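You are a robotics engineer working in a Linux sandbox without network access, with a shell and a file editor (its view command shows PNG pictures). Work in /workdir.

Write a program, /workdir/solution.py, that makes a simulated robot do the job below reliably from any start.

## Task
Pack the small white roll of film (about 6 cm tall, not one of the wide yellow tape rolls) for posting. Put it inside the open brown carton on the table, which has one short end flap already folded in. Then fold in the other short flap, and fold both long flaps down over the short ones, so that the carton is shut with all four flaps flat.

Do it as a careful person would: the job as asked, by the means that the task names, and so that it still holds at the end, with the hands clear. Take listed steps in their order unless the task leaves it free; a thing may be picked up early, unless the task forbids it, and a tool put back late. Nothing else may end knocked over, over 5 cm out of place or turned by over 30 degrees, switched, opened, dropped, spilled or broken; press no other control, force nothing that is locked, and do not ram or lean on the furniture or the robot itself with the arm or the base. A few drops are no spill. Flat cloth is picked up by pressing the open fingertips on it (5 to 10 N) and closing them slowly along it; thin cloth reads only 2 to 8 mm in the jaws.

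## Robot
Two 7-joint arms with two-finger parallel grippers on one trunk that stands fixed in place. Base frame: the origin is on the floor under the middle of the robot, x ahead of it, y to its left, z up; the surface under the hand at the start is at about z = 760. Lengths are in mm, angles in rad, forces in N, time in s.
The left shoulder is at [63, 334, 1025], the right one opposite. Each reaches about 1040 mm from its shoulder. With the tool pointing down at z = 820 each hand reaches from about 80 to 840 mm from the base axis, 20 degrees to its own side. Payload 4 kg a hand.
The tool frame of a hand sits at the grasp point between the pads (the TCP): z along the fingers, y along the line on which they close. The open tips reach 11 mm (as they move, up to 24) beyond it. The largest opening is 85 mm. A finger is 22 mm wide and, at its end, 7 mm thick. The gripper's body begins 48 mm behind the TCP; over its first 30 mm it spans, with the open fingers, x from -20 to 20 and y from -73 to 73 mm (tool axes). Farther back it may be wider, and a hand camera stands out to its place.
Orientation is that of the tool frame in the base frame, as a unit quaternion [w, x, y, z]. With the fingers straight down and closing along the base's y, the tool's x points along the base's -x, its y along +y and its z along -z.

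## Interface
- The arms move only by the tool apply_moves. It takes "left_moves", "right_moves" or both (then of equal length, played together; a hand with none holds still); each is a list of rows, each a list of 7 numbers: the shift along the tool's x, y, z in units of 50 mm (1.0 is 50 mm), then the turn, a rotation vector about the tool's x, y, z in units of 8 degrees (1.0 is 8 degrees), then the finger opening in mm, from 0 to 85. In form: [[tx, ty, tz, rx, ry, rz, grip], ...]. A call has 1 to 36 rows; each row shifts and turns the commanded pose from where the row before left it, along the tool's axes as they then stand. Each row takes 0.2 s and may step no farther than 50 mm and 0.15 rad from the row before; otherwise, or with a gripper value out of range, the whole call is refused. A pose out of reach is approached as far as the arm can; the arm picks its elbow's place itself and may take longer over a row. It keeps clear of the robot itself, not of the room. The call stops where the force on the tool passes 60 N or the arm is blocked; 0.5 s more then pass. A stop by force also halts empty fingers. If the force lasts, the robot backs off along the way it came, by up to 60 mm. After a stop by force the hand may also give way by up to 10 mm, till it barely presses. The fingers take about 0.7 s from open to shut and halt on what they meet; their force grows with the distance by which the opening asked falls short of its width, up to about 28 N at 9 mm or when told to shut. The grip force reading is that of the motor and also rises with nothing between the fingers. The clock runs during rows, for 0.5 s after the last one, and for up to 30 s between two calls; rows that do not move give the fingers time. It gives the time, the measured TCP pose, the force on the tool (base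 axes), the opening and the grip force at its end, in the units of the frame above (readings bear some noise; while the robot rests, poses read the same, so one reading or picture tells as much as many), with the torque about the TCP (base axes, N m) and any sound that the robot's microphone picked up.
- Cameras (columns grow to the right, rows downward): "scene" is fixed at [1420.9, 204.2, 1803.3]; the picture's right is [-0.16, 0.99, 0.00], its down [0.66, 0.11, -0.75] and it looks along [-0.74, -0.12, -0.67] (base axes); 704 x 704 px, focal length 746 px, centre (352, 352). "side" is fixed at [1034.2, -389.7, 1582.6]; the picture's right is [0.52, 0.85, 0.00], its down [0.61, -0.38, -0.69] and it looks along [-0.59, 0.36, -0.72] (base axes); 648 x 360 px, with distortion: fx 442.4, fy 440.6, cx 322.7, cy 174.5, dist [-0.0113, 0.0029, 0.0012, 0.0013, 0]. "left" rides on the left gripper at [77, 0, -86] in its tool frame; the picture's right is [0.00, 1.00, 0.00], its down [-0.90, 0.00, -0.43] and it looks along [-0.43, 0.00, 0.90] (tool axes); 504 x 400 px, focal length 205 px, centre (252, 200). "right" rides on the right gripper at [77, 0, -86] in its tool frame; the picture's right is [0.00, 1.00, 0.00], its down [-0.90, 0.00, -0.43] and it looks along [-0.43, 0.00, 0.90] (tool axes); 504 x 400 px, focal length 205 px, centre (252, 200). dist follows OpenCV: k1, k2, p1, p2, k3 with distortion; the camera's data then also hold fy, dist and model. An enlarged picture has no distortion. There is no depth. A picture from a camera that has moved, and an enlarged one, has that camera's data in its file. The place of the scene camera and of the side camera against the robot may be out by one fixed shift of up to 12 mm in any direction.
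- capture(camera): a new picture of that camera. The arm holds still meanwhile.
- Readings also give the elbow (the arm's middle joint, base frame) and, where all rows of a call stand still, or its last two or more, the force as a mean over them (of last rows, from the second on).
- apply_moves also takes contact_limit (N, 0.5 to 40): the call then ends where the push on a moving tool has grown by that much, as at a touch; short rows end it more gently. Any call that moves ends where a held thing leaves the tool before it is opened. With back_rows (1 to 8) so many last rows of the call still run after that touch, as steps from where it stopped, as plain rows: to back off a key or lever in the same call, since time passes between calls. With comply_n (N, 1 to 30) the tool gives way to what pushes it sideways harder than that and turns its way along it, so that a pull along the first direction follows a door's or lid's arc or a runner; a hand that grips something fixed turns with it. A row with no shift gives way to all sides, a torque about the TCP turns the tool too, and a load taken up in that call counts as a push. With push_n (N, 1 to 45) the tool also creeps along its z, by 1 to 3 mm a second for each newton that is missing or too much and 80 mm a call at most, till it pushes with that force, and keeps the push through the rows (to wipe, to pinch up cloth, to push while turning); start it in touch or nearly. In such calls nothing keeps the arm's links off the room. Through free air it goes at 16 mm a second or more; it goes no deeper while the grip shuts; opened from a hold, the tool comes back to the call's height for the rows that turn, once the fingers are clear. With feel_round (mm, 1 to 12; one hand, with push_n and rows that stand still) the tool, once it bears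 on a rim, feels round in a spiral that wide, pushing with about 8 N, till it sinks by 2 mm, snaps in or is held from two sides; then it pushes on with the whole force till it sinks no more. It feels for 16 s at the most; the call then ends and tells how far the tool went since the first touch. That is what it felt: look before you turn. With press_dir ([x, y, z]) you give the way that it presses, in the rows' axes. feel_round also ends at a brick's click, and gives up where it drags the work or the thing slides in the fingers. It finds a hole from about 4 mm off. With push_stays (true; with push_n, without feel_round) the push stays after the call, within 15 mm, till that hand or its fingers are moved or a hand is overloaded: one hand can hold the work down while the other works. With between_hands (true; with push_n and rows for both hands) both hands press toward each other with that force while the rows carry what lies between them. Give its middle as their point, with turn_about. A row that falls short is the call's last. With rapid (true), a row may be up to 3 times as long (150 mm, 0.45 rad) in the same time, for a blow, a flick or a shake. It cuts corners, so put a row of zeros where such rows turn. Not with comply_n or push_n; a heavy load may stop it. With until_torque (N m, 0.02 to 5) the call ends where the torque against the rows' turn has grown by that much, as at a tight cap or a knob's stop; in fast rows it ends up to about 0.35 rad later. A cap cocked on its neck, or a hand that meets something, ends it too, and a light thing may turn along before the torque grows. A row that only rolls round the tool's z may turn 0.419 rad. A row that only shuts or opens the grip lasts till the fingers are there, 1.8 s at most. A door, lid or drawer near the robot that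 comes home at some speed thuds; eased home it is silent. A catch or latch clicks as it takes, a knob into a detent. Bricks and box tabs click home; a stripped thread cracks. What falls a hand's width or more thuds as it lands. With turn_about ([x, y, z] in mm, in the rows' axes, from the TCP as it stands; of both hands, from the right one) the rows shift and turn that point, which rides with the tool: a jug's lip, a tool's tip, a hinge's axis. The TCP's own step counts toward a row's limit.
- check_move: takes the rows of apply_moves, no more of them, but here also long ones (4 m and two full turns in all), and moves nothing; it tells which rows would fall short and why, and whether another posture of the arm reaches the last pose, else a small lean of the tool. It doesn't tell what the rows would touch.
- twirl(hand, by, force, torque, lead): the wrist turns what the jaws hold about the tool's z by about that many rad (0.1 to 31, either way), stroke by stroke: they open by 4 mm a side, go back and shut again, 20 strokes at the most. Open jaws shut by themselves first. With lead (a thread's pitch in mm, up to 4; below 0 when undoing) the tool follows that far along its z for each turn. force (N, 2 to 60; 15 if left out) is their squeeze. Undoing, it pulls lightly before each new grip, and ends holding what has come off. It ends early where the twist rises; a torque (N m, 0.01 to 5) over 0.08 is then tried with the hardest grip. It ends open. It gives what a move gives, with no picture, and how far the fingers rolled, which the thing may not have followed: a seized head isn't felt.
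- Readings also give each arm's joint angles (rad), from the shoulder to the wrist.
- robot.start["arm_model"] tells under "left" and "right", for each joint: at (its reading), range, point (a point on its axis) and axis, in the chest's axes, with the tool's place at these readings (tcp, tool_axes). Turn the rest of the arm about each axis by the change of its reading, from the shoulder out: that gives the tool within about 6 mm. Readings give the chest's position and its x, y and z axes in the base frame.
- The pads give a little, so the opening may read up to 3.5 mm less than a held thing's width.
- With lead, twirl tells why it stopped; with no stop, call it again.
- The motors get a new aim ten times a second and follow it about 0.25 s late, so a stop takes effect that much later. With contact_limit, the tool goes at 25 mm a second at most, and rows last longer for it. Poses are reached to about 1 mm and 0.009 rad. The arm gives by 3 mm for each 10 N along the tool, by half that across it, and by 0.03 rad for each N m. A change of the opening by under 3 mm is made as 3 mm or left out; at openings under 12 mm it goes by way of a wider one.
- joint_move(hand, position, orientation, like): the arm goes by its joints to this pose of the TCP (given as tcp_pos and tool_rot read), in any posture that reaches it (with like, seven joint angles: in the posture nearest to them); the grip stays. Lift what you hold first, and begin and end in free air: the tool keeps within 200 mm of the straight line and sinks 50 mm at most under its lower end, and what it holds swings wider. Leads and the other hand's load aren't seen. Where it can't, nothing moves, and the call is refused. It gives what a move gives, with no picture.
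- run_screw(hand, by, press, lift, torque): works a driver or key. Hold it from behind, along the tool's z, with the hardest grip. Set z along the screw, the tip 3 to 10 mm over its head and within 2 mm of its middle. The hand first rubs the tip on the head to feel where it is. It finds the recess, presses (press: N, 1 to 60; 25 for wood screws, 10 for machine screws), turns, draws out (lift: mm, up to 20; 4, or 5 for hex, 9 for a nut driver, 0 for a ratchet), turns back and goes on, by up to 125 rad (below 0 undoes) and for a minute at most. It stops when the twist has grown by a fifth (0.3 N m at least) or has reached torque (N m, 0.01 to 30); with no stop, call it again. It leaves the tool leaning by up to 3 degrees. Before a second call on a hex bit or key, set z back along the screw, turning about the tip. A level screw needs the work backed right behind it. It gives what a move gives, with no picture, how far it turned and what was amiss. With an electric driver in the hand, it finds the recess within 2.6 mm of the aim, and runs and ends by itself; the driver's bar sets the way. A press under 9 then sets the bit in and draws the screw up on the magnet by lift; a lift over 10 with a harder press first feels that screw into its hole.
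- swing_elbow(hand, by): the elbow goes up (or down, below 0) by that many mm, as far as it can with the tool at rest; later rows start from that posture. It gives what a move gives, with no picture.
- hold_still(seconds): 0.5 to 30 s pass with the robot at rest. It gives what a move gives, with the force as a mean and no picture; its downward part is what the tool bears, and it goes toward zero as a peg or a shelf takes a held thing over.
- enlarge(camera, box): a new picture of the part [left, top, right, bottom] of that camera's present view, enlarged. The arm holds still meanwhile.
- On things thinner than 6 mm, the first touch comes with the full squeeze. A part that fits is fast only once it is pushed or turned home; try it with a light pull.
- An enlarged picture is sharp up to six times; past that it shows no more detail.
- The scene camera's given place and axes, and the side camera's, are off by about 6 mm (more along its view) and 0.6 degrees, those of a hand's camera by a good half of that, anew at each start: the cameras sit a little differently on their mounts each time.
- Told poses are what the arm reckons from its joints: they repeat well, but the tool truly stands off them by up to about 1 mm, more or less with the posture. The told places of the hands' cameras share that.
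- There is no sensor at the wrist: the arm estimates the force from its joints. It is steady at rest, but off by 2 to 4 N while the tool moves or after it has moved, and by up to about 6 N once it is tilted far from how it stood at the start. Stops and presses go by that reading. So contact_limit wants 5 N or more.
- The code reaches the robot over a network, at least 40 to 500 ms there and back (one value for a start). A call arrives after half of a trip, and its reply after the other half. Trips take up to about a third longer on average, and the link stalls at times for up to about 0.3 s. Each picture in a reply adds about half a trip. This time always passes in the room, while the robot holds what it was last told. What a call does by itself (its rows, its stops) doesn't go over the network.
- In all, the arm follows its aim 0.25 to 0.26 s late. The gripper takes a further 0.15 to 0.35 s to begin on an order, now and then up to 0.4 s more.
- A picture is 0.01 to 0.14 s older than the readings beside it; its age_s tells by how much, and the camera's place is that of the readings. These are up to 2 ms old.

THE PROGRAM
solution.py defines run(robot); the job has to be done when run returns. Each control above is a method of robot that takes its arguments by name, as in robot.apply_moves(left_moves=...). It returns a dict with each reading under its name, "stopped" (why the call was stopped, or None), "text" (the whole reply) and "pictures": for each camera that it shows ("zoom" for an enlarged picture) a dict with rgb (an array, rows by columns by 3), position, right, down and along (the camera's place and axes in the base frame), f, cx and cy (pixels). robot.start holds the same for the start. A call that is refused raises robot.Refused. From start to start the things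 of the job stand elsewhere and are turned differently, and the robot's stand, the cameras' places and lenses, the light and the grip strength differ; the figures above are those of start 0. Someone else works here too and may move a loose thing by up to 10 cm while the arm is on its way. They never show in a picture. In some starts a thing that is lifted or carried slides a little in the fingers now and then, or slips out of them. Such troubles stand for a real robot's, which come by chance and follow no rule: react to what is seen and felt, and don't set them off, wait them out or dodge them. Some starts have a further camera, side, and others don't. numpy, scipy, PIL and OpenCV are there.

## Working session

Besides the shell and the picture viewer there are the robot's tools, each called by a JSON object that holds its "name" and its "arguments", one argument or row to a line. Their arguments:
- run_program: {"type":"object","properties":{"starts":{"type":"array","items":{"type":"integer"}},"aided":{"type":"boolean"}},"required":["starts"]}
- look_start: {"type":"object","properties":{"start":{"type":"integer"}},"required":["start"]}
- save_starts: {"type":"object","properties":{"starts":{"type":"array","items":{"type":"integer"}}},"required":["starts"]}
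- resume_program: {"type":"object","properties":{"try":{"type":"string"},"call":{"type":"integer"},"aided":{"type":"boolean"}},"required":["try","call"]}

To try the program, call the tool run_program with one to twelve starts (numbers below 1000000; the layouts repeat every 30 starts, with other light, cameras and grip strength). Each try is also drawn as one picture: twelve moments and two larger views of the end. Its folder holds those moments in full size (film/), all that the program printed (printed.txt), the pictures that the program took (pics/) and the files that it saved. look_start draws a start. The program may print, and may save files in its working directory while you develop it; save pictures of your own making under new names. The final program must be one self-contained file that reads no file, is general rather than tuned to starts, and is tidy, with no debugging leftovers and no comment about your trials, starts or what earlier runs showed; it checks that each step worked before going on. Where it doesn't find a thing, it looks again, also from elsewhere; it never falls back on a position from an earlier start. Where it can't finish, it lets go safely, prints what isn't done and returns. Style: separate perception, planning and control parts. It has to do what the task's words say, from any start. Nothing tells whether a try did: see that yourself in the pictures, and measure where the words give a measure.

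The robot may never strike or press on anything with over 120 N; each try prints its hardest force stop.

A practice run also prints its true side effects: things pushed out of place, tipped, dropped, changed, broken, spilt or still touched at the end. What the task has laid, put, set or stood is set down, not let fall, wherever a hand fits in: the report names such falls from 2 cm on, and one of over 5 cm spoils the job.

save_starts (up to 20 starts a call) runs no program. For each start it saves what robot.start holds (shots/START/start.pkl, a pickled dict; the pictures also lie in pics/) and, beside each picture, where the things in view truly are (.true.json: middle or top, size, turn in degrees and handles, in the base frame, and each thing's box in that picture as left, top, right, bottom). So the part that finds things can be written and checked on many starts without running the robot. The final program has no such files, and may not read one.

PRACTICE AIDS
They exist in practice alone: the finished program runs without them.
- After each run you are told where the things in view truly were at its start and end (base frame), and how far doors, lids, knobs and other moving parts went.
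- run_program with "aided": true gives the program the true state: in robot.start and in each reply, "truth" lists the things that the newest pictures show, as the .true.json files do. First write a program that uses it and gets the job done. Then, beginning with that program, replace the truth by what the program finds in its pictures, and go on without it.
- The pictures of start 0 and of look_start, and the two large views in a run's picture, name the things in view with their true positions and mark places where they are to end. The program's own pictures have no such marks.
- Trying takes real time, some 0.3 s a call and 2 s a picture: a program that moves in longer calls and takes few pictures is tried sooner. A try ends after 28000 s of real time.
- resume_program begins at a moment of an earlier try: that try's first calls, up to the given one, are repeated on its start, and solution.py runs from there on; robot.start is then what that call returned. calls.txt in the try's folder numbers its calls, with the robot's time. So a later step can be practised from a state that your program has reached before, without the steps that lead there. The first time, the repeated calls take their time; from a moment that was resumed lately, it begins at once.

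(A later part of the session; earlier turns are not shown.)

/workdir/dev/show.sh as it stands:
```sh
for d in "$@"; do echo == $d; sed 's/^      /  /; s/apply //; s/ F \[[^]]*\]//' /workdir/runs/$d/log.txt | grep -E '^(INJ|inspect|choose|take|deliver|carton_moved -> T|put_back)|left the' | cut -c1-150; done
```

{"name": "run_program", "arguments": {
  "starts": [77,69,70,79,80,82,86,89],
  "aided": true
}}

```text
start 77: the program ran to its end; ended at 424 s after 172 calls; force stops 0; side effects: none; picture: runs/015_start77/film.png
truly, at the start (base frame, mm): white film roll middle [678.0, 415.0, 792.0], turned -90.0 degrees; mailer carton middle [535.0, -356.0, 796.0], turned -100.0 degrees; mailer carton left flap middle [564.0, -199.0, 893.0], turned to 7.0 degrees (shut -90.0, open 60.0); mailer carton front flap middle [409.0, -333.0, 897.0], turned to 6.0 degrees (shut -90.0, open 60.0); mailer carton back flap middle [659.0, -379.0, 898.0], turned to 4.0 degrees (shut -90.0, open 60.0); mailer carton right flap middle [518.0, -446.0, 832.0], turned to -90.0 degrees (shut -90.0, open 60.0); shipping label middle [505.0, 115.0, 761.0], its own corners [[464.0, 52.0, 761.0], [540.0, 48.0, 761.0], [546.0, 178.0, 761.0], [470.0, 182.0, 761.0]], 100% lying open; dispatch pad middle [370.0, 130.0, 764.0], turned -94.0 degrees; used dark mailer middle [751.0, 189.0, 765.0], its own corners [[585.0, 90.0, 763.0], [910.0, 50.0, 760.0], [900.0, 285.0, 769.0], [610.0, 360.0, 761.0]], 100% lying open; mat grip pack middle [463.0, 301.0, 776.0], turned -93.0 degrees
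truly, at the end (base frame, mm): white film roll middle [543.0, -302.0, 797.0], turned 134.0 degrees; mailer carton middle [535.0, -356.0, 796.0], turned -100.0 degrees; mailer carton left flap middle [552.0, -267.0, 832.0], turned to -90.0 degrees (shut -90.0, open 60.0); mailer carton front flap middle [475.0, -345.0, 837.0], turned to -90.0 degrees (shut -90.0, open 60.0); mailer carton back flap middle [596.0, -367.0, 837.0], turned to -90.0 degrees (shut -90.0, open 60.0); yellow parcel tape middle [336.0, 434.0, 784.0], turned -90.0 degrees; black divider board middle [472.0, 397.0, 835.0], turned -112.0 degrees
truly, parts that move: mailer carton left flap turns from -90 (shut) to 60 (open) degrees: 7 at the start, -90 to 7 on the way, -90 at the end; mailer carton front flap turns from -90 (shut) to 60 (open) degrees: 6 at the start, -90 to 6.1 on the way, -90 at the end; mailer carton back flap turns from -90 (shut) to 60 (open) degrees: 4 at the start, -90 to 4 on the way, -90 at the end; mailer carton right flap turns from -90 (shut) to 60 (open) degrees: -90 at the start, -90 to -90 on the way, -90 at the end; stapler arm turns from 0 (shut) to 9 (open) degrees: -0 at the start, -0 to -0 on the way, -0 at the end
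INJECT left 0.2 0.7 [661. 322. 917.]
The roll is packed and the carton is shut.

start 69: the program ran to its end; ended at 395 s after 156 calls; force stops 0; side effects: none; picture: runs/015_start69/film.png
truly, at the start (base frame, mm): white film roll middle [778.0, 315.0, 792.0], turned -90.0 degrees; mailer carton middle [536.0, -285.0, 796.0], turned -157.0 degrees; mailer carton left flap middle [683.0, -224.0, 893.0], turned to 7.0 degrees (shut -90.0, open 60.0); mailer carton front flap middle [487.0, -167.0, 897.0], turned to 6.0 degrees (shut -90.0, open 60.0); mailer carton back flap middle [585.0, -402.0, 898.0], turned to 4.0 degrees (shut -90.0, open 60.0); mailer carton right flap middle [452.0, -320.0, 832.0], turned to -90.0 degrees (shut -90.0, open 60.0); dispatch pad middle [470.0, 30.0, 764.0], turned -94.0 degrees; shipping label middle [605.0, 15.0, 761.0], its own corners [[564.0, -48.0, 761.0], [640.0, -52.0, 761.0], [646.0, 78.0, 761.0], [570.0, 82.0, 761.0]], 100% lying open; amber parcel tape middle [418.0, 229.0, 782.0], turned -90.0 degrees; mat grip pack middle [563.0, 201.0, 776.0], turned -93.0 degrees; black divider board middle [572.0, 297.0, 835.0], turned -111.0 degrees; mat grip pack middle [561.0, 246.0, 776.0], turned -93.0 degrees; mat grip pack middle [569.0, 245.0, 768.0], turned -93.0 degrees
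truly, at the end (base frame, mm): white film roll middle [574.0, -292.0, 797.0], turned -135.0 degrees; mailer carton middle [536.0, -285.0, 796.0], turned -157.0 degrees; mailer carton left flap middle [620.0, -250.0, 832.0], turned to -90.0 degrees (shut -90.0, open 60.0); mailer carton front flap middle [513.0, -228.0, 837.0], turned to -90.0 degrees (shut -90.0, open 60.0); mailer carton back flap middle [560.0, -342.0, 837.0], turned to -90.0 degrees (shut -90.0, open 60.0)
truly, parts that move: mailer carton left flap turns from -90 (shut) to 60 (open) degrees: 7 at the start, -90 to 7 on the way, -90 at the end; mailer carton front flap turns from -90 (shut) to 60 (open) degrees: 6 at the start, -90 to 6.1 on the way, -90 at the end; mailer carton back flap turns from -90 (shut) to 60 (open) degrees: 4 at the start, -90 to 4 on the way, -90 at the end; mailer carton right flap turns from -90 (shut) to 60 (open) degrees: -90 at the start, -90 to -90 on the way, -90 at the end; stapler arm turns from 0 (shut) to 9 (open) degrees: -0 at the start, -0 to -0 on the way, -0 at the end
INJECT left 0.1 0 [745. 288. 916.]
The roll is packed and the carton is shut.

start 70: the program ran to its end; ended at 362 s after 158 calls; force stops 0; side effects: none; picture: runs/015_start70/film.png
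truly, at the start (base frame, mm): white film roll middle [828.0, 215.0, 792.0], turned -90.0 degrees; mailer carton middle [503.0, -357.0, 796.0], turned -93.0 degrees; mailer carton left flap middle [512.0, -198.0, 893.0], turned to 7.0 degrees (shut -90.0, open 60.0); mailer carton front flap middle [375.0, -349.0, 897.0], turned to 6.0 degrees (shut -90.0, open 60.0); mailer carton back flap middle [629.0, -365.0, 898.0], turned to 4.0 degrees (shut -90.0, open 60.0); dispatch pad middle [520.0, -70.0, 764.0], turned -94.0 degrees; shipping label middle [655.0, -85.0, 761.0], its own corners [[614.0, -148.0, 761.0], [690.0, -152.0, 761.0], [696.0, -22.0, 761.0], [620.0, -18.0, 761.0]], 100% lying open; mat grip pack middle [613.0, 101.0, 776.0], turned -93.0 degrees; amber parcel tape middle [468.0, 129.0, 782.0], turned -90.0 degrees; black divider board middle [622.0, 197.0, 835.0], turned -112.0 degrees; mat grip pack middle [611.0, 146.0, 776.0], turned -93.0 degrees; mailer carton right flap middle [498.0, -448.0, 832.0], turned to -90.0 degrees (shut -90.0, open 60.0); mat grip pack middle [619.0, 145.0, 768.0], turned -93.0 degrees; black grip box middle [647.0, 167.0, 797.0], turned -93.0 degrees; mat grip pack middle [621.0, 190.0, 776.0], turned -93.0 degrees; mat grip pack middle [617.0, 190.0, 768.0], turned -93.0 degrees
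truly, at the end (base frame, mm): white film roll middle [504.0, -297.0, 797.0], turned -147.0 degrees; mailer carton middle [503.0, -357.0, 796.0], turned -93.0 degrees; mailer carton front flap middle [442.0, -353.0, 837.0], turned to -90.0 degrees (shut -90.0, open 60.0); mailer carton back flap middle [565.0, -361.0, 837.0], turned to -90.0 degrees (shut -90.0, open 60.0); mailer carton right flap middle [498.0, -448.0, 832.0], turned to -90.0 degrees (shut -90.0, open 60.0)
truly, parts that move: mailer carton left flap turns from -90 (shut) to 60 (open) degrees: 7 at the start, -90 to 7 on the way, -90 at the end; mailer carton front flap turns from -90 (shut) to 60 (open) degrees: 6 at the start, -90 to 6.1 on the way, -90 at the end; mailer carton back flap turns from -90 (shut) to 60 (open) degrees: 4 at the start, -90 to 4 on the way, -90 at the end; mailer carton right flap turns from -90 (shut) to 60 (open) degrees: -90 at the start, -90 to -90 on the way, -90 at the end; top drawer unit drawer slides from 0 (shut) to 455 (open) mm: 0 at the start, 0 to 0 on the way, 0 at the end
INJECT left 0.3 0.7 [734. 134. 918.]
The roll is packed and the carton is shut.

start 79: the program ran to its end; ended at 347 s after 155 calls; force stops 0; side effects: none; picture: runs/015_start79/film.png
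truly, at the start (base frame, mm): white film roll middle [828.0, 365.0, 792.0], turned -90.0 degrees; mailer carton middle [544.0, -265.0, 796.0], turned 7.0 degrees; mailer carton left flap middle [386.0, -284.0, 893.0], turned to 7.0 degrees (shut -90.0, open 60.0); mailer carton front flap middle [559.0, -392.0, 897.0], turned to 6.0 degrees (shut -90.0, open 60.0); mailer carton back flap middle [529.0, -140.0, 898.0], turned to 4.0 degrees (shut -90.0, open 60.0); dispatch pad middle [520.0, 80.0, 764.0], turned -94.0 degrees; shipping label middle [655.0, 65.0, 761.0], its own corners [[614.0, 2.0, 761.0], [690.0, -2.0, 761.0], [696.0, 128.0, 761.0], [620.0, 132.0, 761.0]], 100% lying open; mailer carton right flap middle [634.0, -254.0, 832.0], turned to -90.0 degrees (shut -90.0, open 60.0); mat grip pack middle [613.0, 251.0, 776.0], turned -93.0 degrees; amber parcel tape middle [468.0, 279.0, 782.0], turned -90.0 degrees; mat grip pack middle [611.0, 296.0, 776.0], turned -93.0 degrees; black divider board middle [622.0, 347.0, 835.0], turned -111.0 degrees; mat grip pack middle [619.0, 295.0, 768.0], turned -93.0 degrees; black grip box middle [647.0, 317.0, 797.0], turned -93.0 degrees
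truly, at the end (base frame, mm): white film roll middle [486.0, -274.0, 797.0], turned -121.0 degrees; mailer carton middle [544.0, -265.0, 796.0], turned 7.0 degrees; mailer carton left flap middle [454.0, -276.0, 832.0], turned to -90.0 degrees (shut -90.0, open 60.0); mailer carton front flap middle [551.0, -326.0, 837.0], turned to -90.0 degrees (shut -90.0, open 60.0); mailer carton back flap middle [537.0, -204.0, 837.0], turned to -90.0 degrees (shut -90.0, open 60.0)
truly, parts that move: mailer carton left flap turns from -90 (shut) to 60 (open) degrees: 7 at the start, -90 to 7 on the way, -90 at the end; mailer carton front flap turns from -90 (shut) to 60 (open) degrees: 6 at the start, -90 to 6.1 on the way, -90 at the end; mailer carton back flap turns from -90 (shut) to 60 (open) degrees: 4 at the start, -90 to 4 on the way, -90 at the end; mailer carton right flap turns from -90 (shut) to 60 (open) degrees: -90 at the start, -90 to -90 on the way, -90 at the end
The roll is packed and the carton is shut.

start 80: the program ran to its end; ended at 303 s after 128 calls; force stops 0; side effects: none; picture: runs/015_start80/film.png
truly, at the start (base frame, mm): white film roll middle [778.0, 215.0, 792.0], turned -90.0 degrees; mailer carton middle [490.0, -364.0, 796.0], turned 114.0 degrees; mailer carton left flap middle [554.0, -510.0, 893.0], turned to 7.0 degrees (shut -90.0, open 60.0); mailer carton front flap middle [607.0, -313.0, 897.0], turned to 6.0 degrees (shut -90.0, open 60.0); mailer carton back flap middle [374.0, -415.0, 898.0], turned to 4.0 degrees (shut -90.0, open 60.0); mailer carton right flap middle [453.0, -281.0, 832.0], turned to -90.0 degrees (shut -90.0, open 60.0); dispatch pad middle [470.0, -70.0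, 764.0], turned -94.0 degrees; amber parcel tape middle [418.0, 129.0, 782.0], turned -90.0 degrees; mat grip pack middle [563.0, 101.0, 776.0], turned -93.0 degrees; black divider board middle [572.0, 197.0, 835.0], turned -112.0 degrees; shipping label middle [605.0, -85.0, 761.0], its own corners [[564.0, -148.0, 761.0], [640.0, -152.0, 761.0], [646.0, -22.0, 761.0], [570.0, -18.0, 761.0]], 100% lying open
truly, at the end (base frame, mm): white film roll middle [535.0, -402.0, 797.0], turned 133.0 degrees; mailer carton middle [490.0, -364.0, 796.0], turned 114.0 degrees; mailer carton left flap middle [527.0, -447.0, 832.0], turned to -90.0 degrees (shut -90.0, open 60.0); mailer carton front flap middle [546.0, -339.0, 837.0], turned to -90.0 degrees (shut -90.0, open 60.0); mailer carton back flap middle [434.0, -389.0, 837.0], turned to -90.0 degrees (shut -90.0, open 60.0)
truly, parts that move: mailer carton left flap turns from -90 (shut) to 60 (open) degrees: 7 at the start, -90 to 7 on the way, -90 at the end; mailer carton front flap turns from -90 (shut) to 60 (open) degrees: 6 at the start, -90 to 6.1 on the way, -90 at the end; mailer carton back flap turns from -90 (shut) to 60 (open) degrees: 4 at the start, -90 to 4 on the way, -90 at the end; mailer carton right flap turns from -90 (shut) to 60 (open) degrees: -90 at the start, -90 to -90 on the way, -90 at the end
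INJECT left 0.2 0.7 [717. 157. 917.]
The roll is packed and the carton is shut.

start 82: the program ran to its end; ended at 557 s after 233 calls; force stops 0; side effects: none; picture: runs/015_start82/film.png
truly, at the start (base frame, mm): white film roll middle [805.0, 257.0, 792.0], turned -93.0 degrees; mailer carton middle [498.0, -329.0, 796.0], turned -70.0 degrees; mailer carton left flap middle [443.0, -179.0, 893.0], turned to 7.0 degrees (shut -90.0, open 60.0); mailer carton front flap middle [377.0, -373.0, 897.0], turned to 6.0 degrees (shut -90.0, open 60.0); mailer carton back flap middle [617.0, -286.0, 898.0], turned to 4.0 degrees (shut -90.0, open 60.0); dispatch pad middle [470.0, -20.0, 764.0], turned -94.0 degrees; shipping label middle [605.0, -35.0, 761.0], its own corners [[564.0, -98.0, 761.0], [640.0, -102.0, 761.0], [646.0, 28.0, 761.0], [570.0, 32.0, 761.0]], 100% lying open; mailer carton right flap middle [529.0, -414.0, 832.0], turned to -90.0 degrees (shut -90.0, open 60.0); mat grip pack middle [563.0, 151.0, 776.0], turned -93.0 degrees; black divider board middle [572.0, 247.0, 835.0], turned -111.0 degrees; mat grip pack middle [561.0, 196.0, 776.0], turned -93.0 degrees; amber parcel tape middle [418.0, 179.0, 782.0], turned -90.0 degrees; mat grip pack middle [569.0, 195.0, 768.0], turned -93.0 degrees; black grip box middle [597.0, 217.0, 797.0], turned -93.0 degrees; orange crayon marker middle [659.0, 206.0, 774.0], turned 177.0 degrees; mat grip pack middle [571.0, 240.0, 776.0], turned -93.0 degrees
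truly, at the end (base frame, mm): white film roll middle [478.0, -274.0, 795.0], turned -67.0 degrees; mailer carton middle [498.0, -329.0, 796.0], turned -70.0 degrees; mailer carton left flap middle [467.0, -244.0, 832.0], turned to -90.0 degrees (shut -90.0, open 60.0); mailer carton front flap middle [440.0, -350.0, 837.0], turned to -90.0 degrees (shut -90.0, open 60.0); mailer carton back flap middle [556.0, -308.0, 837.0], turned to -90.0 degrees (shut -90.0, open 60.0)
truly, parts that move: mailer carton left flap turns from -90 (shut) to 60 (open) degrees: 7 at the start, -90 to 7 on the way, -90 at the end; mailer carton front flap turns from -90 (shut) to 60 (open) degrees: 6 at the start, -90 to 6.1 on the way, -90 at the end; mailer carton back flap turns from -90 (shut) to 60 (open) degrees: 4 at the start, -90 to 4 on the way, -90 at the end; mailer carton right flap turns from -90 (shut) to 60 (open) degrees: -90 at the start, -90 to -90 on the way, -90 at the end
INJECT left 0.1 0.7 [769. 229. 917.]
The roll is packed and the carton is shut.

start 86: the program ran to its end; ended at 365 s after 156 calls; force stops 0; side effects: none; picture: runs/015_start86/film.png
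truly, at the start (base frame, mm): white film roll middle [828.0, 265.0, 792.0], turned -90.0 degrees; mailer carton middle [575.0, -351.0, 796.0], turned 172.0 degrees; mailer carton left flap middle [733.0, -374.0, 893.0], turned to 7.0 degrees (shut -90.0, open 60.0); mailer carton front flap middle [593.0, -224.0, 897.0], turned to 6.0 degrees (shut -90.0, open 60.0); mailer carton back flap middle [557.0, -476.0, 898.0], turned to 4.0 degrees (shut -90.0, open 60.0); dispatch pad middle [520.0, -20.0, 764.0], turned -94.0 degrees; shipping label middle [655.0, -35.0, 761.0], its own corners [[614.0, -98.0, 761.0], [690.0, -102.0, 761.0], [696.0, 28.0, 761.0], [620.0, 32.0, 761.0]], 100% lying open; mailer carton right flap middle [485.0, -338.0, 832.0], turned to -90.0 degrees (shut -90.0, open 60.0); mat grip pack middle [613.0, 151.0, 776.0], turned -93.0 degrees; amber parcel tape middle [468.0, 179.0, 782.0], turned -90.0 degrees; black divider board middle [622.0, 247.0, 835.0], turned -111.0 degrees; mat grip pack middle [611.0, 196.0, 776.0], turned -93.0 degrees; mat grip pack middle [619.0, 195.0, 768.0], turned -93.0 degrees; black grip box middle [647.0, 217.0, 797.0], turned -93.0 degrees; mat grip pack middle [621.0, 240.0, 776.0], turned -93.0 degrees; orange crayon marker middle [709.0, 206.0, 774.0], turned 177.0 degrees
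truly, at the end (base frame, mm): white film roll middle [605.0, -381.0, 797.0], turned -163.0 degrees; mailer carton middle [575.0, -351.0, 796.0], turned 172.0 degrees; mailer carton left flap middle [665.0, -364.0, 832.0], turned to -90.0 degrees (shut -90.0, open 60.0); mailer carton front flap middle [584.0, -290.0, 837.0], turned to -90.0 degrees (shut -90.0, open 60.0); mailer carton back flap middle [566.0, -412.0, 837.0], turned to -90.0 degrees (shut -90.0, open 60.0)
truly, parts that move: mailer carton left flap turns from -90 (shut) to 60 (open) degrees: 7 at the start, -90 to 7 on the way, -90 at the end; mailer carton front flap turns from -90 (shut) to 60 (open) degrees: 6 at the start, -90 to 6.1 on the way, -90 at the end; mailer carton back flap turns from -90 (shut) to 60 (open) degrees: 4 at the start, -90 to 4 on the way, -90 at the end; mailer carton right flap turns from -90 (shut) to 60 (open) degrees: -90 at the start, -90 to -90 on the way, -90 at the end; stapler arm turns from 0 (shut) to 9 (open) degrees: -0 at the start, -0 to -0 on the way, -0 at the end; parcel scale tare button slides from 0 (shut) to 2 (open) mm: -0 at the start, -0 to -0 on the way, -0 at the end
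INJECT left 0.1 0 [802. 233. 916.]
The roll is packed and the carton is shut.

start 89: the program ran to its end; ended at 346 s after 155 calls; force stops 0; side effects: none; picture: runs/015_start89/film.png
truly, at the start (base frame, mm): white film roll middle [728.0, 365.0, 792.0], turned -90.0 degrees; mailer carton middle [516.0, -258.0, 796.0], turned -170.0 degrees; mailer carton left flap middle [673.0, -229.0, 893.0], turned to 7.0 degrees (shut -90.0, open 60.0); mailer carton front flap middle [493.0, -132.0, 897.0], turned to 6.0 degrees (shut -90.0, open 60.0); mailer carton back flap middle [539.0, -382.0, 898.0], turned to 4.0 degrees (shut -90.0, open 60.0); mailer carton right flap middle [426.0, -275.0, 832.0], turned to -90.0 degrees (shut -90.0, open 60.0); dispatch pad middle [420.0, 80.0, 764.0], turned -94.0 degrees; shipping label middle [555.0, 65.0, 761.0], its own corners [[514.0, 2.0, 761.0], [590.0, -2.0, 761.0], [596.0, 128.0, 761.0], [520.0, 132.0, 761.0]], 100% lying open; mat grip pack middle [513.0, 251.0, 776.0], turned -93.0 degrees
truly, at the end (base frame, mm): white film roll middle [550.0, -251.0, 797.0], turned -158.0 degrees; mailer carton middle [516.0, -258.0, 796.0], turned -170.0 degrees; mailer carton left flap middle [606.0, -242.0, 832.0], turned to -90.0 degrees (shut -90.0, open 60.0); mailer carton front flap middle [505.0, -198.0, 837.0], turned to -90.0 degrees (shut -90.0, open 60.0); mailer carton back flap middle [527.0, -319.0, 837.0], turned to -90.0 degrees (shut -90.0, open 60.0)
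truly, parts that move: mailer carton left flap turns from -90 (shut) to 60 (open) degrees: 7 at the start, -90 to 7 on the way, -90 at the end; mailer carton front flap turns from -90 (shut) to 60 (open) degrees: 6 at the start, -90 to 6.1 on the way, -90 at the end; mailer carton back flap turns from -90 (shut) to 60 (open) degrees: 4 at the start, -90 to 4 on the way, -90 at the end; mailer carton right flap turns from -90 (shut) to 60 (open) degrees: -90 at the start, -90 to -90 on the way, -90 at the end; stapler arm turns from 0 (shut) to 9 (open) degrees: -0 at the start, -0 to -0 on the way, -0 at the end; parcel scale tare button slides from 0 (shut) to 2 (open) mm: -0 at the start, -0 to -0 on the way, -0 at the end
INJECT left 0.3 0 [674. 256. 919.]
The roll is packed and the carton is shut.
```

```bash
cd /workdir/runs; sh ../dev/show.sh 015_start77 015_start80 015_start82 015_start70| grep -vE '^(take -> Roll)'; grep -c 'carton_moved -> True' 01[2-5]*/log.txt | grep -v ':0'; for f in 01[1-5]*/log.txt; do grep -q 'pic side' $f || echo noside $f; done
```

```text
== 015_start77
inspect -> [0.78, Roll[677.5 417.3 789.4]S] (2.1s)
choose_grasp -> [left, Pose[678. 417. 807.]lean16, [600. -60. 760.]] (0.8s)
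INJECT left 0.2 0.7 [661. 322. 917.]
deliver -> False (0.0s)
inspect -> [0.76, Roll[701.9 326.9 790.8]S] (2.6s)
choose_grasp -> [left, Pose[702. 327. 807.]lean16, [605. -60. 760.]] (0.8s)
deliver -> True (0.0s)
inspect -> [0.72, Roll[605.  -59.3 787.9]S] (2.9s)
choose_grasp -> [right, Pose[605. -59. 807.]lean0, None] (0.4s)
take -> None (0.4s)
inspect -> [0.71, Roll[537.5 -37.6 787.7]S] (3.0s)
choose_grasp -> [right, Pose[537. -38. 807.]lean0, None] (0.4s)
deliver -> True (0.5s)
inspect -> [0.64, Roll[ 542.4 -301.   795. ]S] (0.8s)
== 015_start80
inspect -> [0.76, Roll[779.9 213.6 795.7]S] (2.0s)
choose_grasp -> [left, Pose[780. 214. 807.]lean16, [470. -65. 760.]] (0.9s)
INJECT left 0.2 0.7 [717. 157. 917.]
deliver -> False (0.0s)
inspect -> [0.73, Roll[762.7 126.2 794.3]S] (2.2s)
choose_grasp -> [right, Pose[763. 126. 807.]lean32, None] (0.2s)
deliver -> True (0.4s)
inspect -> [0.78, Roll[ 535.  -400.9  791.3]S] (0.7s)
== 015_start82
inspect -> [0.76, Roll[802.4 256.9 791.6]S] (2.1s)
choose_grasp -> [left, Pose[802. 257. 807.]lean16, [470. -15. 760.]] (1.1s)
INJECT left 0.1 0.7 [769. 229. 917.]
deliver -> False (0.0s)
inspect -> [0.66, Roll[758.1 239.7 789.4]L161] (2.3s)
choose_grasp -> [left, Pose[758. 240. 793.]lean35, [655. -95. 760.]] (1.5s)
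deliver -> True (0.1s)
inspect -> [0.60, Roll[654.8 -93.  786.8]L138] (3.0s)
choose_grasp -> [right, Pose[655. -93. 793.]lean0, None] (0.3s)
  91 224.1 right [652.5, -95.3, 877.8] w 40.0 0.0 ([654.0, -94.0, 789.0], 90) stopped in row 5 (right hand): the held thing left the tool; the comma 
deliver -> False (0.3s)
inspect -> [0.61, Roll[655.2 -90.1 788.5]L139] (3.0s)
choose_grasp -> [right, Pose[655. -90. 793.]lean0, None] (0.4s)
  116 273.8 right [653.5, -92.5, 908.0] w 40.0 0.0 ([655.0, -34.0, 789.0], 90) stopped in row 6 (right hand): the held thing left the tool; the comma 
deliver -> False (0.2s)
inspect -> [0.63, Roll[660.2 -25.  788. ]L142] (3.1s)
choose_grasp -> [right, Pose[660. -25. 793.]lean8, None] (0.2s)
  141 324.0 right [659.3, -26.6, 902.5] w 40.0 0.0 ([663.0, -22.0, 789.0], 90) stopped in row 6 (right hand): the held thing left the tool; the comma 
deliver -> False (0.2s)
inspect -> [0.63, Roll[663.6 -20.1 786.8]L143] (2.9s)
choose_grasp -> [right, Pose[664. -20. 793.]lean8, None] (0.2s)
deliver -> True (0.4s)
inspect -> [0.74, Roll[ 477.9 -270.8  792.9]L22] (0.8s)
== 015_start70
inspect -> [0.81, Roll[827.9 217.4 792.4]S] (1.9s)
choose_grasp -> [left, Pose[828. 217. 807.]lean24, [515. -60. 760.]] (0.9s)
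INJECT left 0.3 0.7 [734. 134. 918.]
deliver -> False (0.0s)
inspect -> [0.74, Roll[863.5 153.8 792.3]S] (2.8s)
choose_grasp -> [left, Pose[864. 154. 807.]lean32, [515. -60. 760.]] (1.2s)
deliver -> True (0.1s)
inspect -> [0.70, Roll[510.8 -55.6 803.3]S] (2.7s)
choose_grasp -> [right, Pose[511. -56. 807.]lean0, None] (0.2s)
deliver -> True (0.5s)
inspect -> [0.62, Roll[ 501.7 -292.5  803.2]S] (0.8s)
```

```bash
cd /workdir/dev && cat build.sh && sh build.sh && wc -l ../solution.py && cat p1_base.py p2_view.py
```

```text
cd /workdir/dev; cat p1_base.py p2_view.py p2b_carton.py p2c_roll.py p3_plan.py p4_ctl.py $1 > ../solution.py; python -m py_compile ../solution.py && wc -l ../solution.py
1300 ../solution.py
1300 ../solution.py
"""Pack the roll of film into the carton and fold the carton shut.

The hand that reaches the roll takes it; if that hand is not the one that works on the carton,
the roll is passed on by way of a bare spot on the table. The flaps are pushed over with the
shut fingertips, along the arc about their creases.

Lengths are in mm, angles in rad, all in the robot's base frame unless said otherwise.
"""
from dataclasses import dataclass, field, replace
from functools import cached_property
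from itertools import chain, product

import cv2
import numpy as np
from scipy import ndimage, optimize
from scipy.spatial.transform import Rotation

UP = np.array([0.0, 0.0, 1.0])
TABLE_Z = 760.0
NEAREST_X = 200.0           # nothing of the job lies nearer to the robot
HANDS = ("left", "right")


class Unfinished(Exception):
    """A step could not be done."""


# ======================================================================================
# Models: the carton, the roll, the hand and the arm
# ======================================================================================

def level(angle):
    """The level unit vector with this bearing."""
    return np.array([np.cos(angle), np.sin(angle), 0.0])


def bearing(vector):
    return float(np.arctan2(vector[1], vector[0]))


def at_height(point, z):
    return np.array([point[0], point[1], z], float)


def apart(a, b):
    """The level distance between two points."""
    return float(np.hypot(a[0] - b[0], a[1] - b[1]))


def unit(vectors):
    return vectors / np.maximum(np.linalg.norm(vectors, axis=-1, keepdims=True), 1e-6)


def turn(axis, angle):
    return Rotation.from_rotvec(np.asarray(axis, float) * angle).as_matrix()


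FLAT = -np.pi / 2
SHUT_END, OPEN_END, SIDE_A, SIDE_B = "first short flap", "second short flap", "first long flap", "second long flap"


@dataclass(frozen=True)
class Flap:
    """A flap; its angle is 0 when it stands upright and FLAT when it is folded in."""
    hinge: np.ndarray
    outward: np.ndarray
    width: float
    angle: float
    LENGTH = 121.0

    def span(self, angle):
        """The direction from the crease to the free edge."""
        return self.outward * np.sin(angle) + UP * np.cos(angle)

    def face(self, angle):
        """The normal of the outer face."""
        return self.outward * np.cos(angle) - UP * np.sin(angle)

    def corners(self):
        half = np.cross(UP, self.outward) * self.width / 2
        edge = self.hinge + self.span(self.angle) * self.LENGTH
        return np.array([self.hinge - half, self.hinge + half, edge + half, edge - half])


@dataclass(frozen=True)
class Carton:
    """The carton; its yaw points to the end whose flap is folded in from the start."""
    x: float
    y: float
    yaw: float
    angles: dict = field(default_factory=lambda: {SHUT_END: FLAT, OPEN_END: 0.1, SIDE_A: 0.1, SIDE_B: 0.1})
    LENGTH, WIDTH, HEIGHT, BOARD, FLOOR = 308.0, 248.0, 72.0, 4.0, 6.0
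    TOP = TABLE_Z + HEIGHT

    def point(self, along=0.0, across=0.0, z=TABLE_Z):
        return np.array([self.x, self.y, z]) + level(self.yaw) * along + level(self.yaw + np.pi / 2) * across

    def local(self, point):
        """How far a point lies from the middle, along and across."""
        offset = np.asarray(point)[..., :2] - [self.x, self.y]
        return offset @ level(self.yaw)[:2], offset @ level(self.yaw + np.pi / 2)[:2]

    def distance(self, point):
        """The level distance of points from the carton's footprint."""
        along, across = self.local(point)
        return np.hypot(np.maximum(abs(along) - self.LENGTH / 2, 0), np.maximum(abs(across) - self.WIDTH / 2, 0))

    def shift_from(self, other):
        """How far the corner that differs most lies from that of another carton."""
        return float(np.linalg.norm(self.panels()[0] - other.panels()[0], axis=1).max())

    def holds(self, roll):
        """Whether the roll rests on the floor inside."""
        along, across = self.local(roll.centre)
        return abs(along) < self.LENGTH / 2 - 15 and abs(across) < self.WIDTH / 2 - 15 and roll.foot < TABLE_Z + 28

    def opens_under(self, point):
        """Whether what falls from a point lands inside."""
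        along, across = self.local(point)
        return 25 < self.LENGTH / 2 + along < self.LENGTH - Flap.LENGTH - 10 and abs(across) < self.WIDTH / 2 - 25

    def is_flat(self, name):
        return self.angles[name] < FLAT + 0.1

    def flap(self, name):
        quarter = (SHUT_END, SIDE_A, OPEN_END, SIDE_B).index(name)
        outward = level(self.yaw + quarter * np.pi / 2)
        if name in (OPEN_END, SHUT_END):
            depth, width, z = self.LENGTH, self.WIDTH - 2 * self.BOARD, self.HEIGHT
        else:
            depth, width, z = self.WIDTH, self.LENGTH, self.HEIGHT + self.BOARD + 1
        hinge = self.point(z=TABLE_Z + z) + outward * (depth - self.BOARD) / 2
        return Flap(hinge, outward, width, self.angles[name])

    def folded(self, name, angle=FLAT):
        return replace(self, angles={**self.angles, name: angle})

    def panels(self, without=None):
        """The corners of the floor, the walls and the flaps."""
        foot = np.array([self.point(a * self.LENGTH / 2, b * self.WIDTH / 2)
                         for a, b in ((1, 1), (-1, 1), (-1, -1), (1, -1))])
        rim = foot + UP * (self.HEIGHT + self.BOARD)
        walls = [np.array([foot[i - 1], foot[i], rim[i], rim[i - 1]]) for i in range(4)]
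        return [foot] + walls + [self.flap(name).corners() for name in self.angles if name != without]

    def surface(self, without=None):
        """Points that cover the walls and the flaps."""
        points = []
        for a, b, _, d in self.panels(without)[1:]:
            s, t = (np.linspace(0, 1, int(np.linalg.norm(side) / 14) + 2) for side in (b - a, d - a))
            points.append((a + s[:, None, None] * (b - a) + t[None, :, None] * (d - a)).reshape(-1, 3))
        return np.vstack(points)


@dataclass(frozen=True)
class Roll:
    """The roll of film: its middle, and its axis (UP while it stands)."""
    centre: np.ndarray
    axis: np.ndarray
    RADIUS, BORE, HEIGHT = 28.7, 12.0, 62.0

    @property
    def stands(self):
        return self.axis[2] > 0.7

    @property
    def foot(self):
        """The height of what it rests on."""
        return self.centre[2] - (self.HEIGHT / 2 if self.stands else self.RADIUS)


@dataclass(frozen=True)
class Pose:
    """A pose of the tool; the columns of `axes` are its x, y and z."""
    place: np.ndarray
    axes: np.ndarray

    def shifted(self, shift):
        return Pose(self.place + shift, self.axes)

    def at_height(self, z):
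        return Pose(at_height(self.place, z), self.axes)


def pointing_down(heading, lean=0.0, towards=0.0):
    """Tool axes with the camera's side towards `heading` and the fingers leaning `towards`."""
    x = level(heading)
    return turn(level(towards - np.pi / 2), lean) @ np.column_stack([x, np.cross(-UP, x), -UP])


OPEN_WIDTH = 85.0
CAMERA = np.array([77.0, 0.0, -86.0])       # the hand's camera in the tool frame
SHUT_TIP = np.array([11.0, 7.0, 24.0])      # half the size of the shut fingertips, and their reach


def finger_reach(opening):
    """How far the fingertips reach beyond the TCP."""
    return SHUT_TIP[2] - 13 * (opening / OPEN_WIDTH) ** 2


def finger_blocks(pose, opening):
    """The corners of the parts of the gripper that stand in its own camera's view."""
    gap, reach = opening / 2, finger_reach(opening)
    spans = [((gap - 1, gap + 9), (-60, reach)), ((gap - 6, gap + 40), (-70, reach - 44)), ((0, 95), (-78, -49))]
    return [pose.place + np.array([[x, side * y, z] for x in (-12, 13) for y in ys for z in zs]) @ pose.axes.T
            for ys, zs in spans for side in (-1, 1)]


def hand_boxes(opening):
    """Boxes about the fingertips, their links, the body, the camera and the wrist (tool frame)."""
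    tips, links, reach = opening / 2 + 9, opening / 2 + 31, finger_reach(opening)
    return np.array([[[-11, -tips, reach - 38], [11, tips, reach]],
                     [[-20, -links, -48], [20, links, reach - 38]],
                     [[-20, -max(links, 62), -78], [20, max(links, 62), -48]],
                     [[-40, -68, -145], [40, 68, -78]],
                     [[30, -25, -125], [104, 25, -62]],
                     [[-48, -48, -340], [85, 48, -145]]], float)


def clearance(pose, opening, points):
    """How near the hand comes to any of the points."""
    local = (points - pose.place) @ pose.axes
    boxes = hand_boxes(opening)
    outside = np.maximum(np.maximum(boxes[:, None, 0] - local, local - boxes[:, None, 1]), 0)
    return float(np.sqrt((outside ** 2).sum(axis=2).min(initial=1e6)))


class ArmModel:
    """An arm with its elbow kept up, for which the joint angles follow in closed form."""

    def __init__(self, model, chest):
        frame, origin, points, axes = np.eye(3), np.zeros(3), [], []
        for axis, point, angle in zip(np.array(model["axis"]), np.array(model["point"]), model["at"]):
            points.append(frame @ point + origin)
            axes.append(frame @ axis)
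            undo = turn(axis / np.linalg.norm(axis), -angle)
            frame, origin = frame @ undo, origin + frame @ (point - undo @ point)
        self.signs = np.sign([axis[1] + axis[2] for axis in axes])
        self.shoulder = np.array(chest) + at_height(points[0], points[1][2])
        self.upper, self.fore = points[3][2] - points[1][2], points[5][2] - points[3][2]
        self.hand = (frame @ model["tcp"] + origin)[2] - points[5][2]
        self.zero_axes = frame @ np.array(model["tool_axes"]).T
        self.limits = np.array(model["range"])

    def towards(self, point):
        return bearing(point - self.shoulder)

    def joints(self, pose):
        """The joint angles for a pose; the arm is stretched towards one that is out of reach."""
        reach = pose.place - self.hand * pose.axes[:, 2] - self.shoulder
        a, b = self.upper, self.fore
        c = np.clip(np.linalg.norm(reach), a - b + 1e-3, a + b - 1e-3)
        elbow = np.pi - np.arccos((a * a + b * b - c * c) / (2 * a * b))
        pitch = np.arctan2(np.hypot(*reach[:2]), reach[2]) - np.arccos((a * a + c * c - b * b) / (2 * a * c))
        forearm = turn(UP, bearing(reach)) @ turn([0, 1, 0], pitch + elbow)
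        m = forearm.T @ pose.axes @ self.zero_axes.T
        wrist = [np.arctan2(m[1, 2], m[0, 2]), np.arccos(np.clip(m[2, 2], -1, 1)), np.arctan2(m[2, 1], -m[2, 0])]
        return self.signs * np.array([bearing(reach), pitch, 0.0, elbow, *wrist])

    def slack(self, pose):
        """How far the joints stay from their limits and from a straight elbow or wrist; below 0 is too near."""
        q = self.joints(pose)
        room = np.minimum(q - self.limits[:, 0], self.limits[:, 1] - q) - [0.3, 0.2, 0, 0.08, 1.4, 0.06, 0.3]
        return float(min(room.min(), q[3] - 0.42, q[5] - 0.3))

    def reaches(self, poses):
        return all(self.slack(pose) > 0 for pose in poses)


# ======================================================================================
# Perception: pictures
# ======================================================================================

def ramp(value, zero, one):
    """0 up to `zero`, rising evenly to 1 at `one`."""
    return np.clip((value - zero) / (one - zero), 0, 1)


class View:
    """A picture with its camera, and the images derived from it; `blocks` are what hides the scene."""

    def __init__(self, picture, blocks=()):
        self.rgb = np.ascontiguousarray(picture["rgb"], dtype=np.uint8)
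        self.height, self.width = self.rgb.shape[:2]
        self.place = np.array(picture["position"], float)
        self.axes = np.column_stack([picture["right"], picture["down"], picture["along"]])
        self.focal = np.array([picture["f"], picture.get("fy", picture["f"])], float)
        self.middle = np.array([picture["cx"], picture["cy"]], float) - 0.5
        self.distortion = picture.get("dist")
        self.free = 1 - self.cover(blocks)
        self._edges = {}

    def project(self, points):
        local = (np.asarray(points) - self.place) @ self.axes
        flat = np.clip(local[..., :2] / np.maximum(local[..., 2:], 1.0), -6, 6)
        if self.distortion is not None:
            k1, k2, p1, p2, k3 = self.distortion
            x, y = flat[..., 0], flat[..., 1]
            r2 = np.minimum(x * x + y * y, 1.5)
            gain = 1 + r2 * (k1 + r2 * (k2 + r2 * k3))
            flat = np.stack([x * gain + 2 * p1 * x * y + p2 * (r2 + 2 * x * x),
                             y * gain + 2 * p2 * x * y + p1 * (r2 + 2 * y * y)], axis=-1)
        return flat * self.focal + self.middle

    def on_level(self, pixel, z):
        """The point at height z that shows at a pixel."""
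        ray = self.axes @ [*((np.asarray(pixel) - self.middle) / self.focal), 1.0]
        return self.place + ray * (z - self.place[2]) / min(ray[2], -1e-3)

    def scale(self, point):
        """Pixels to the mm at a point."""
        return self.focal[0] / max((point - self.place) @ self.axes[:, 2], 40)

    def cover(self, shapes):
        """An image that is 1 where convex shapes show, each given by its corners."""
        image = np.zeros((self.height, self.width), np.float32)
        for corners in shapes:
            cv2.fillConvexPoly(image, cv2.convexHull(np.round(self.project(corners) * 16).astype(np.int32)), 1, shift=4)
        return image

    @cached_property
    def colour(self):
        """Brightness (1 is the picture's white), redness and yellowness (0 is its grey) as three images."""
        smooth = cv2.GaussianBlur(self.rgb.astype(np.float32), (0, 0), 0.6)
        light, logs = smooth.mean(axis=2), np.log(smooth + 4)
        hue = logs[..., :2] - logs[..., 1:]
        grey = (abs(hue).max(axis=2) < 0.16) & (light > 100) & (light < 245)
        if grey.sum() > 500:
            hue = hue - np.median(hue[grey], axis=0)
        return np.float32([light / max(np.percentile(light, 97), 150), hue[..., 0], hue[..., 1]])

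    @cached_property
    def brown(self):
        """Above 0 where a pixel has the colour of brown board, below where it has not, 0 where it can't be told."""
        light, red, yellow = self.colour
        fits = ramp(yellow, 0.08, 0.19) * ramp(yellow, 0.62, 0.46) * ramp(red, 0.04, 0.12) * ramp(red - yellow, 0.14, 0.04)
        return (2 * fits - 1) * ramp(light, 0.05, 0.15) * self.free

    @cached_property
    def board(self):
        """The pixels of the largest brown patch."""
        patches, count = ndimage.label(self.brown > 0.3)
        return patches == 1 + np.bincount(patches.ravel(), minlength=count + 2)[1:].argmax()

    @cached_property
    def pale(self):
        """1 where a pixel is white or a light grey."""
        light, red, yellow = self.colour
        return ramp(np.hypot(red, yellow), 0.24, 0.13) * ramp(light, 0.2, 0.38)

    def edges(self, blur):
        """The edges as vectors of twice their normal's angle, 1 long on a clear edge; then `free`."""
        blur = 2 ** (round(2 * np.log2(max(blur, 0.7))) / 2)
        if blur not in self._edges:
            light, red, yellow = self.colour
            doubled = 0
            for image in (np.log(light + 0.15), red * ramp(light, 0.1, 0.4), yellow * ramp(light, 0.1, 0.4)):
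                dy, dx = np.gradient(cv2.GaussianBlur(image, (0, 0), blur) * np.hypot(blur, 0.9))
                doubled = doubled + (dx + 1j * dy) ** 2
            strength = np.sqrt(abs(doubled))
            peak = ndimage.maximum_filter(strength, 2 * round(1.5 * blur) + 1)
            doubled = doubled / (peak ** 2 + 0.01 ** 2) * self.free
            self._edges[blur] = np.dstack([doubled.real, doubled.imag, self.free]).astype(np.float32)
        return self._edges[blur]


def sample(image, pixels):
    """The values of an image at pixels given as rows by columns by 2; 0 outside it."""
    return cv2.remap(image, pixels.astype(np.float32), None, cv2.INTER_LINEAR)


def level_grid(middle, radius, step):
    """A level square of points about a middle, as rows by columns by 3."""
    offsets = np.arange(-radius, radius, step)
    return middle + np.stack(np.meshgrid(offsets, offsets, [0.0]), axis=-1)[:, :, 0]
```

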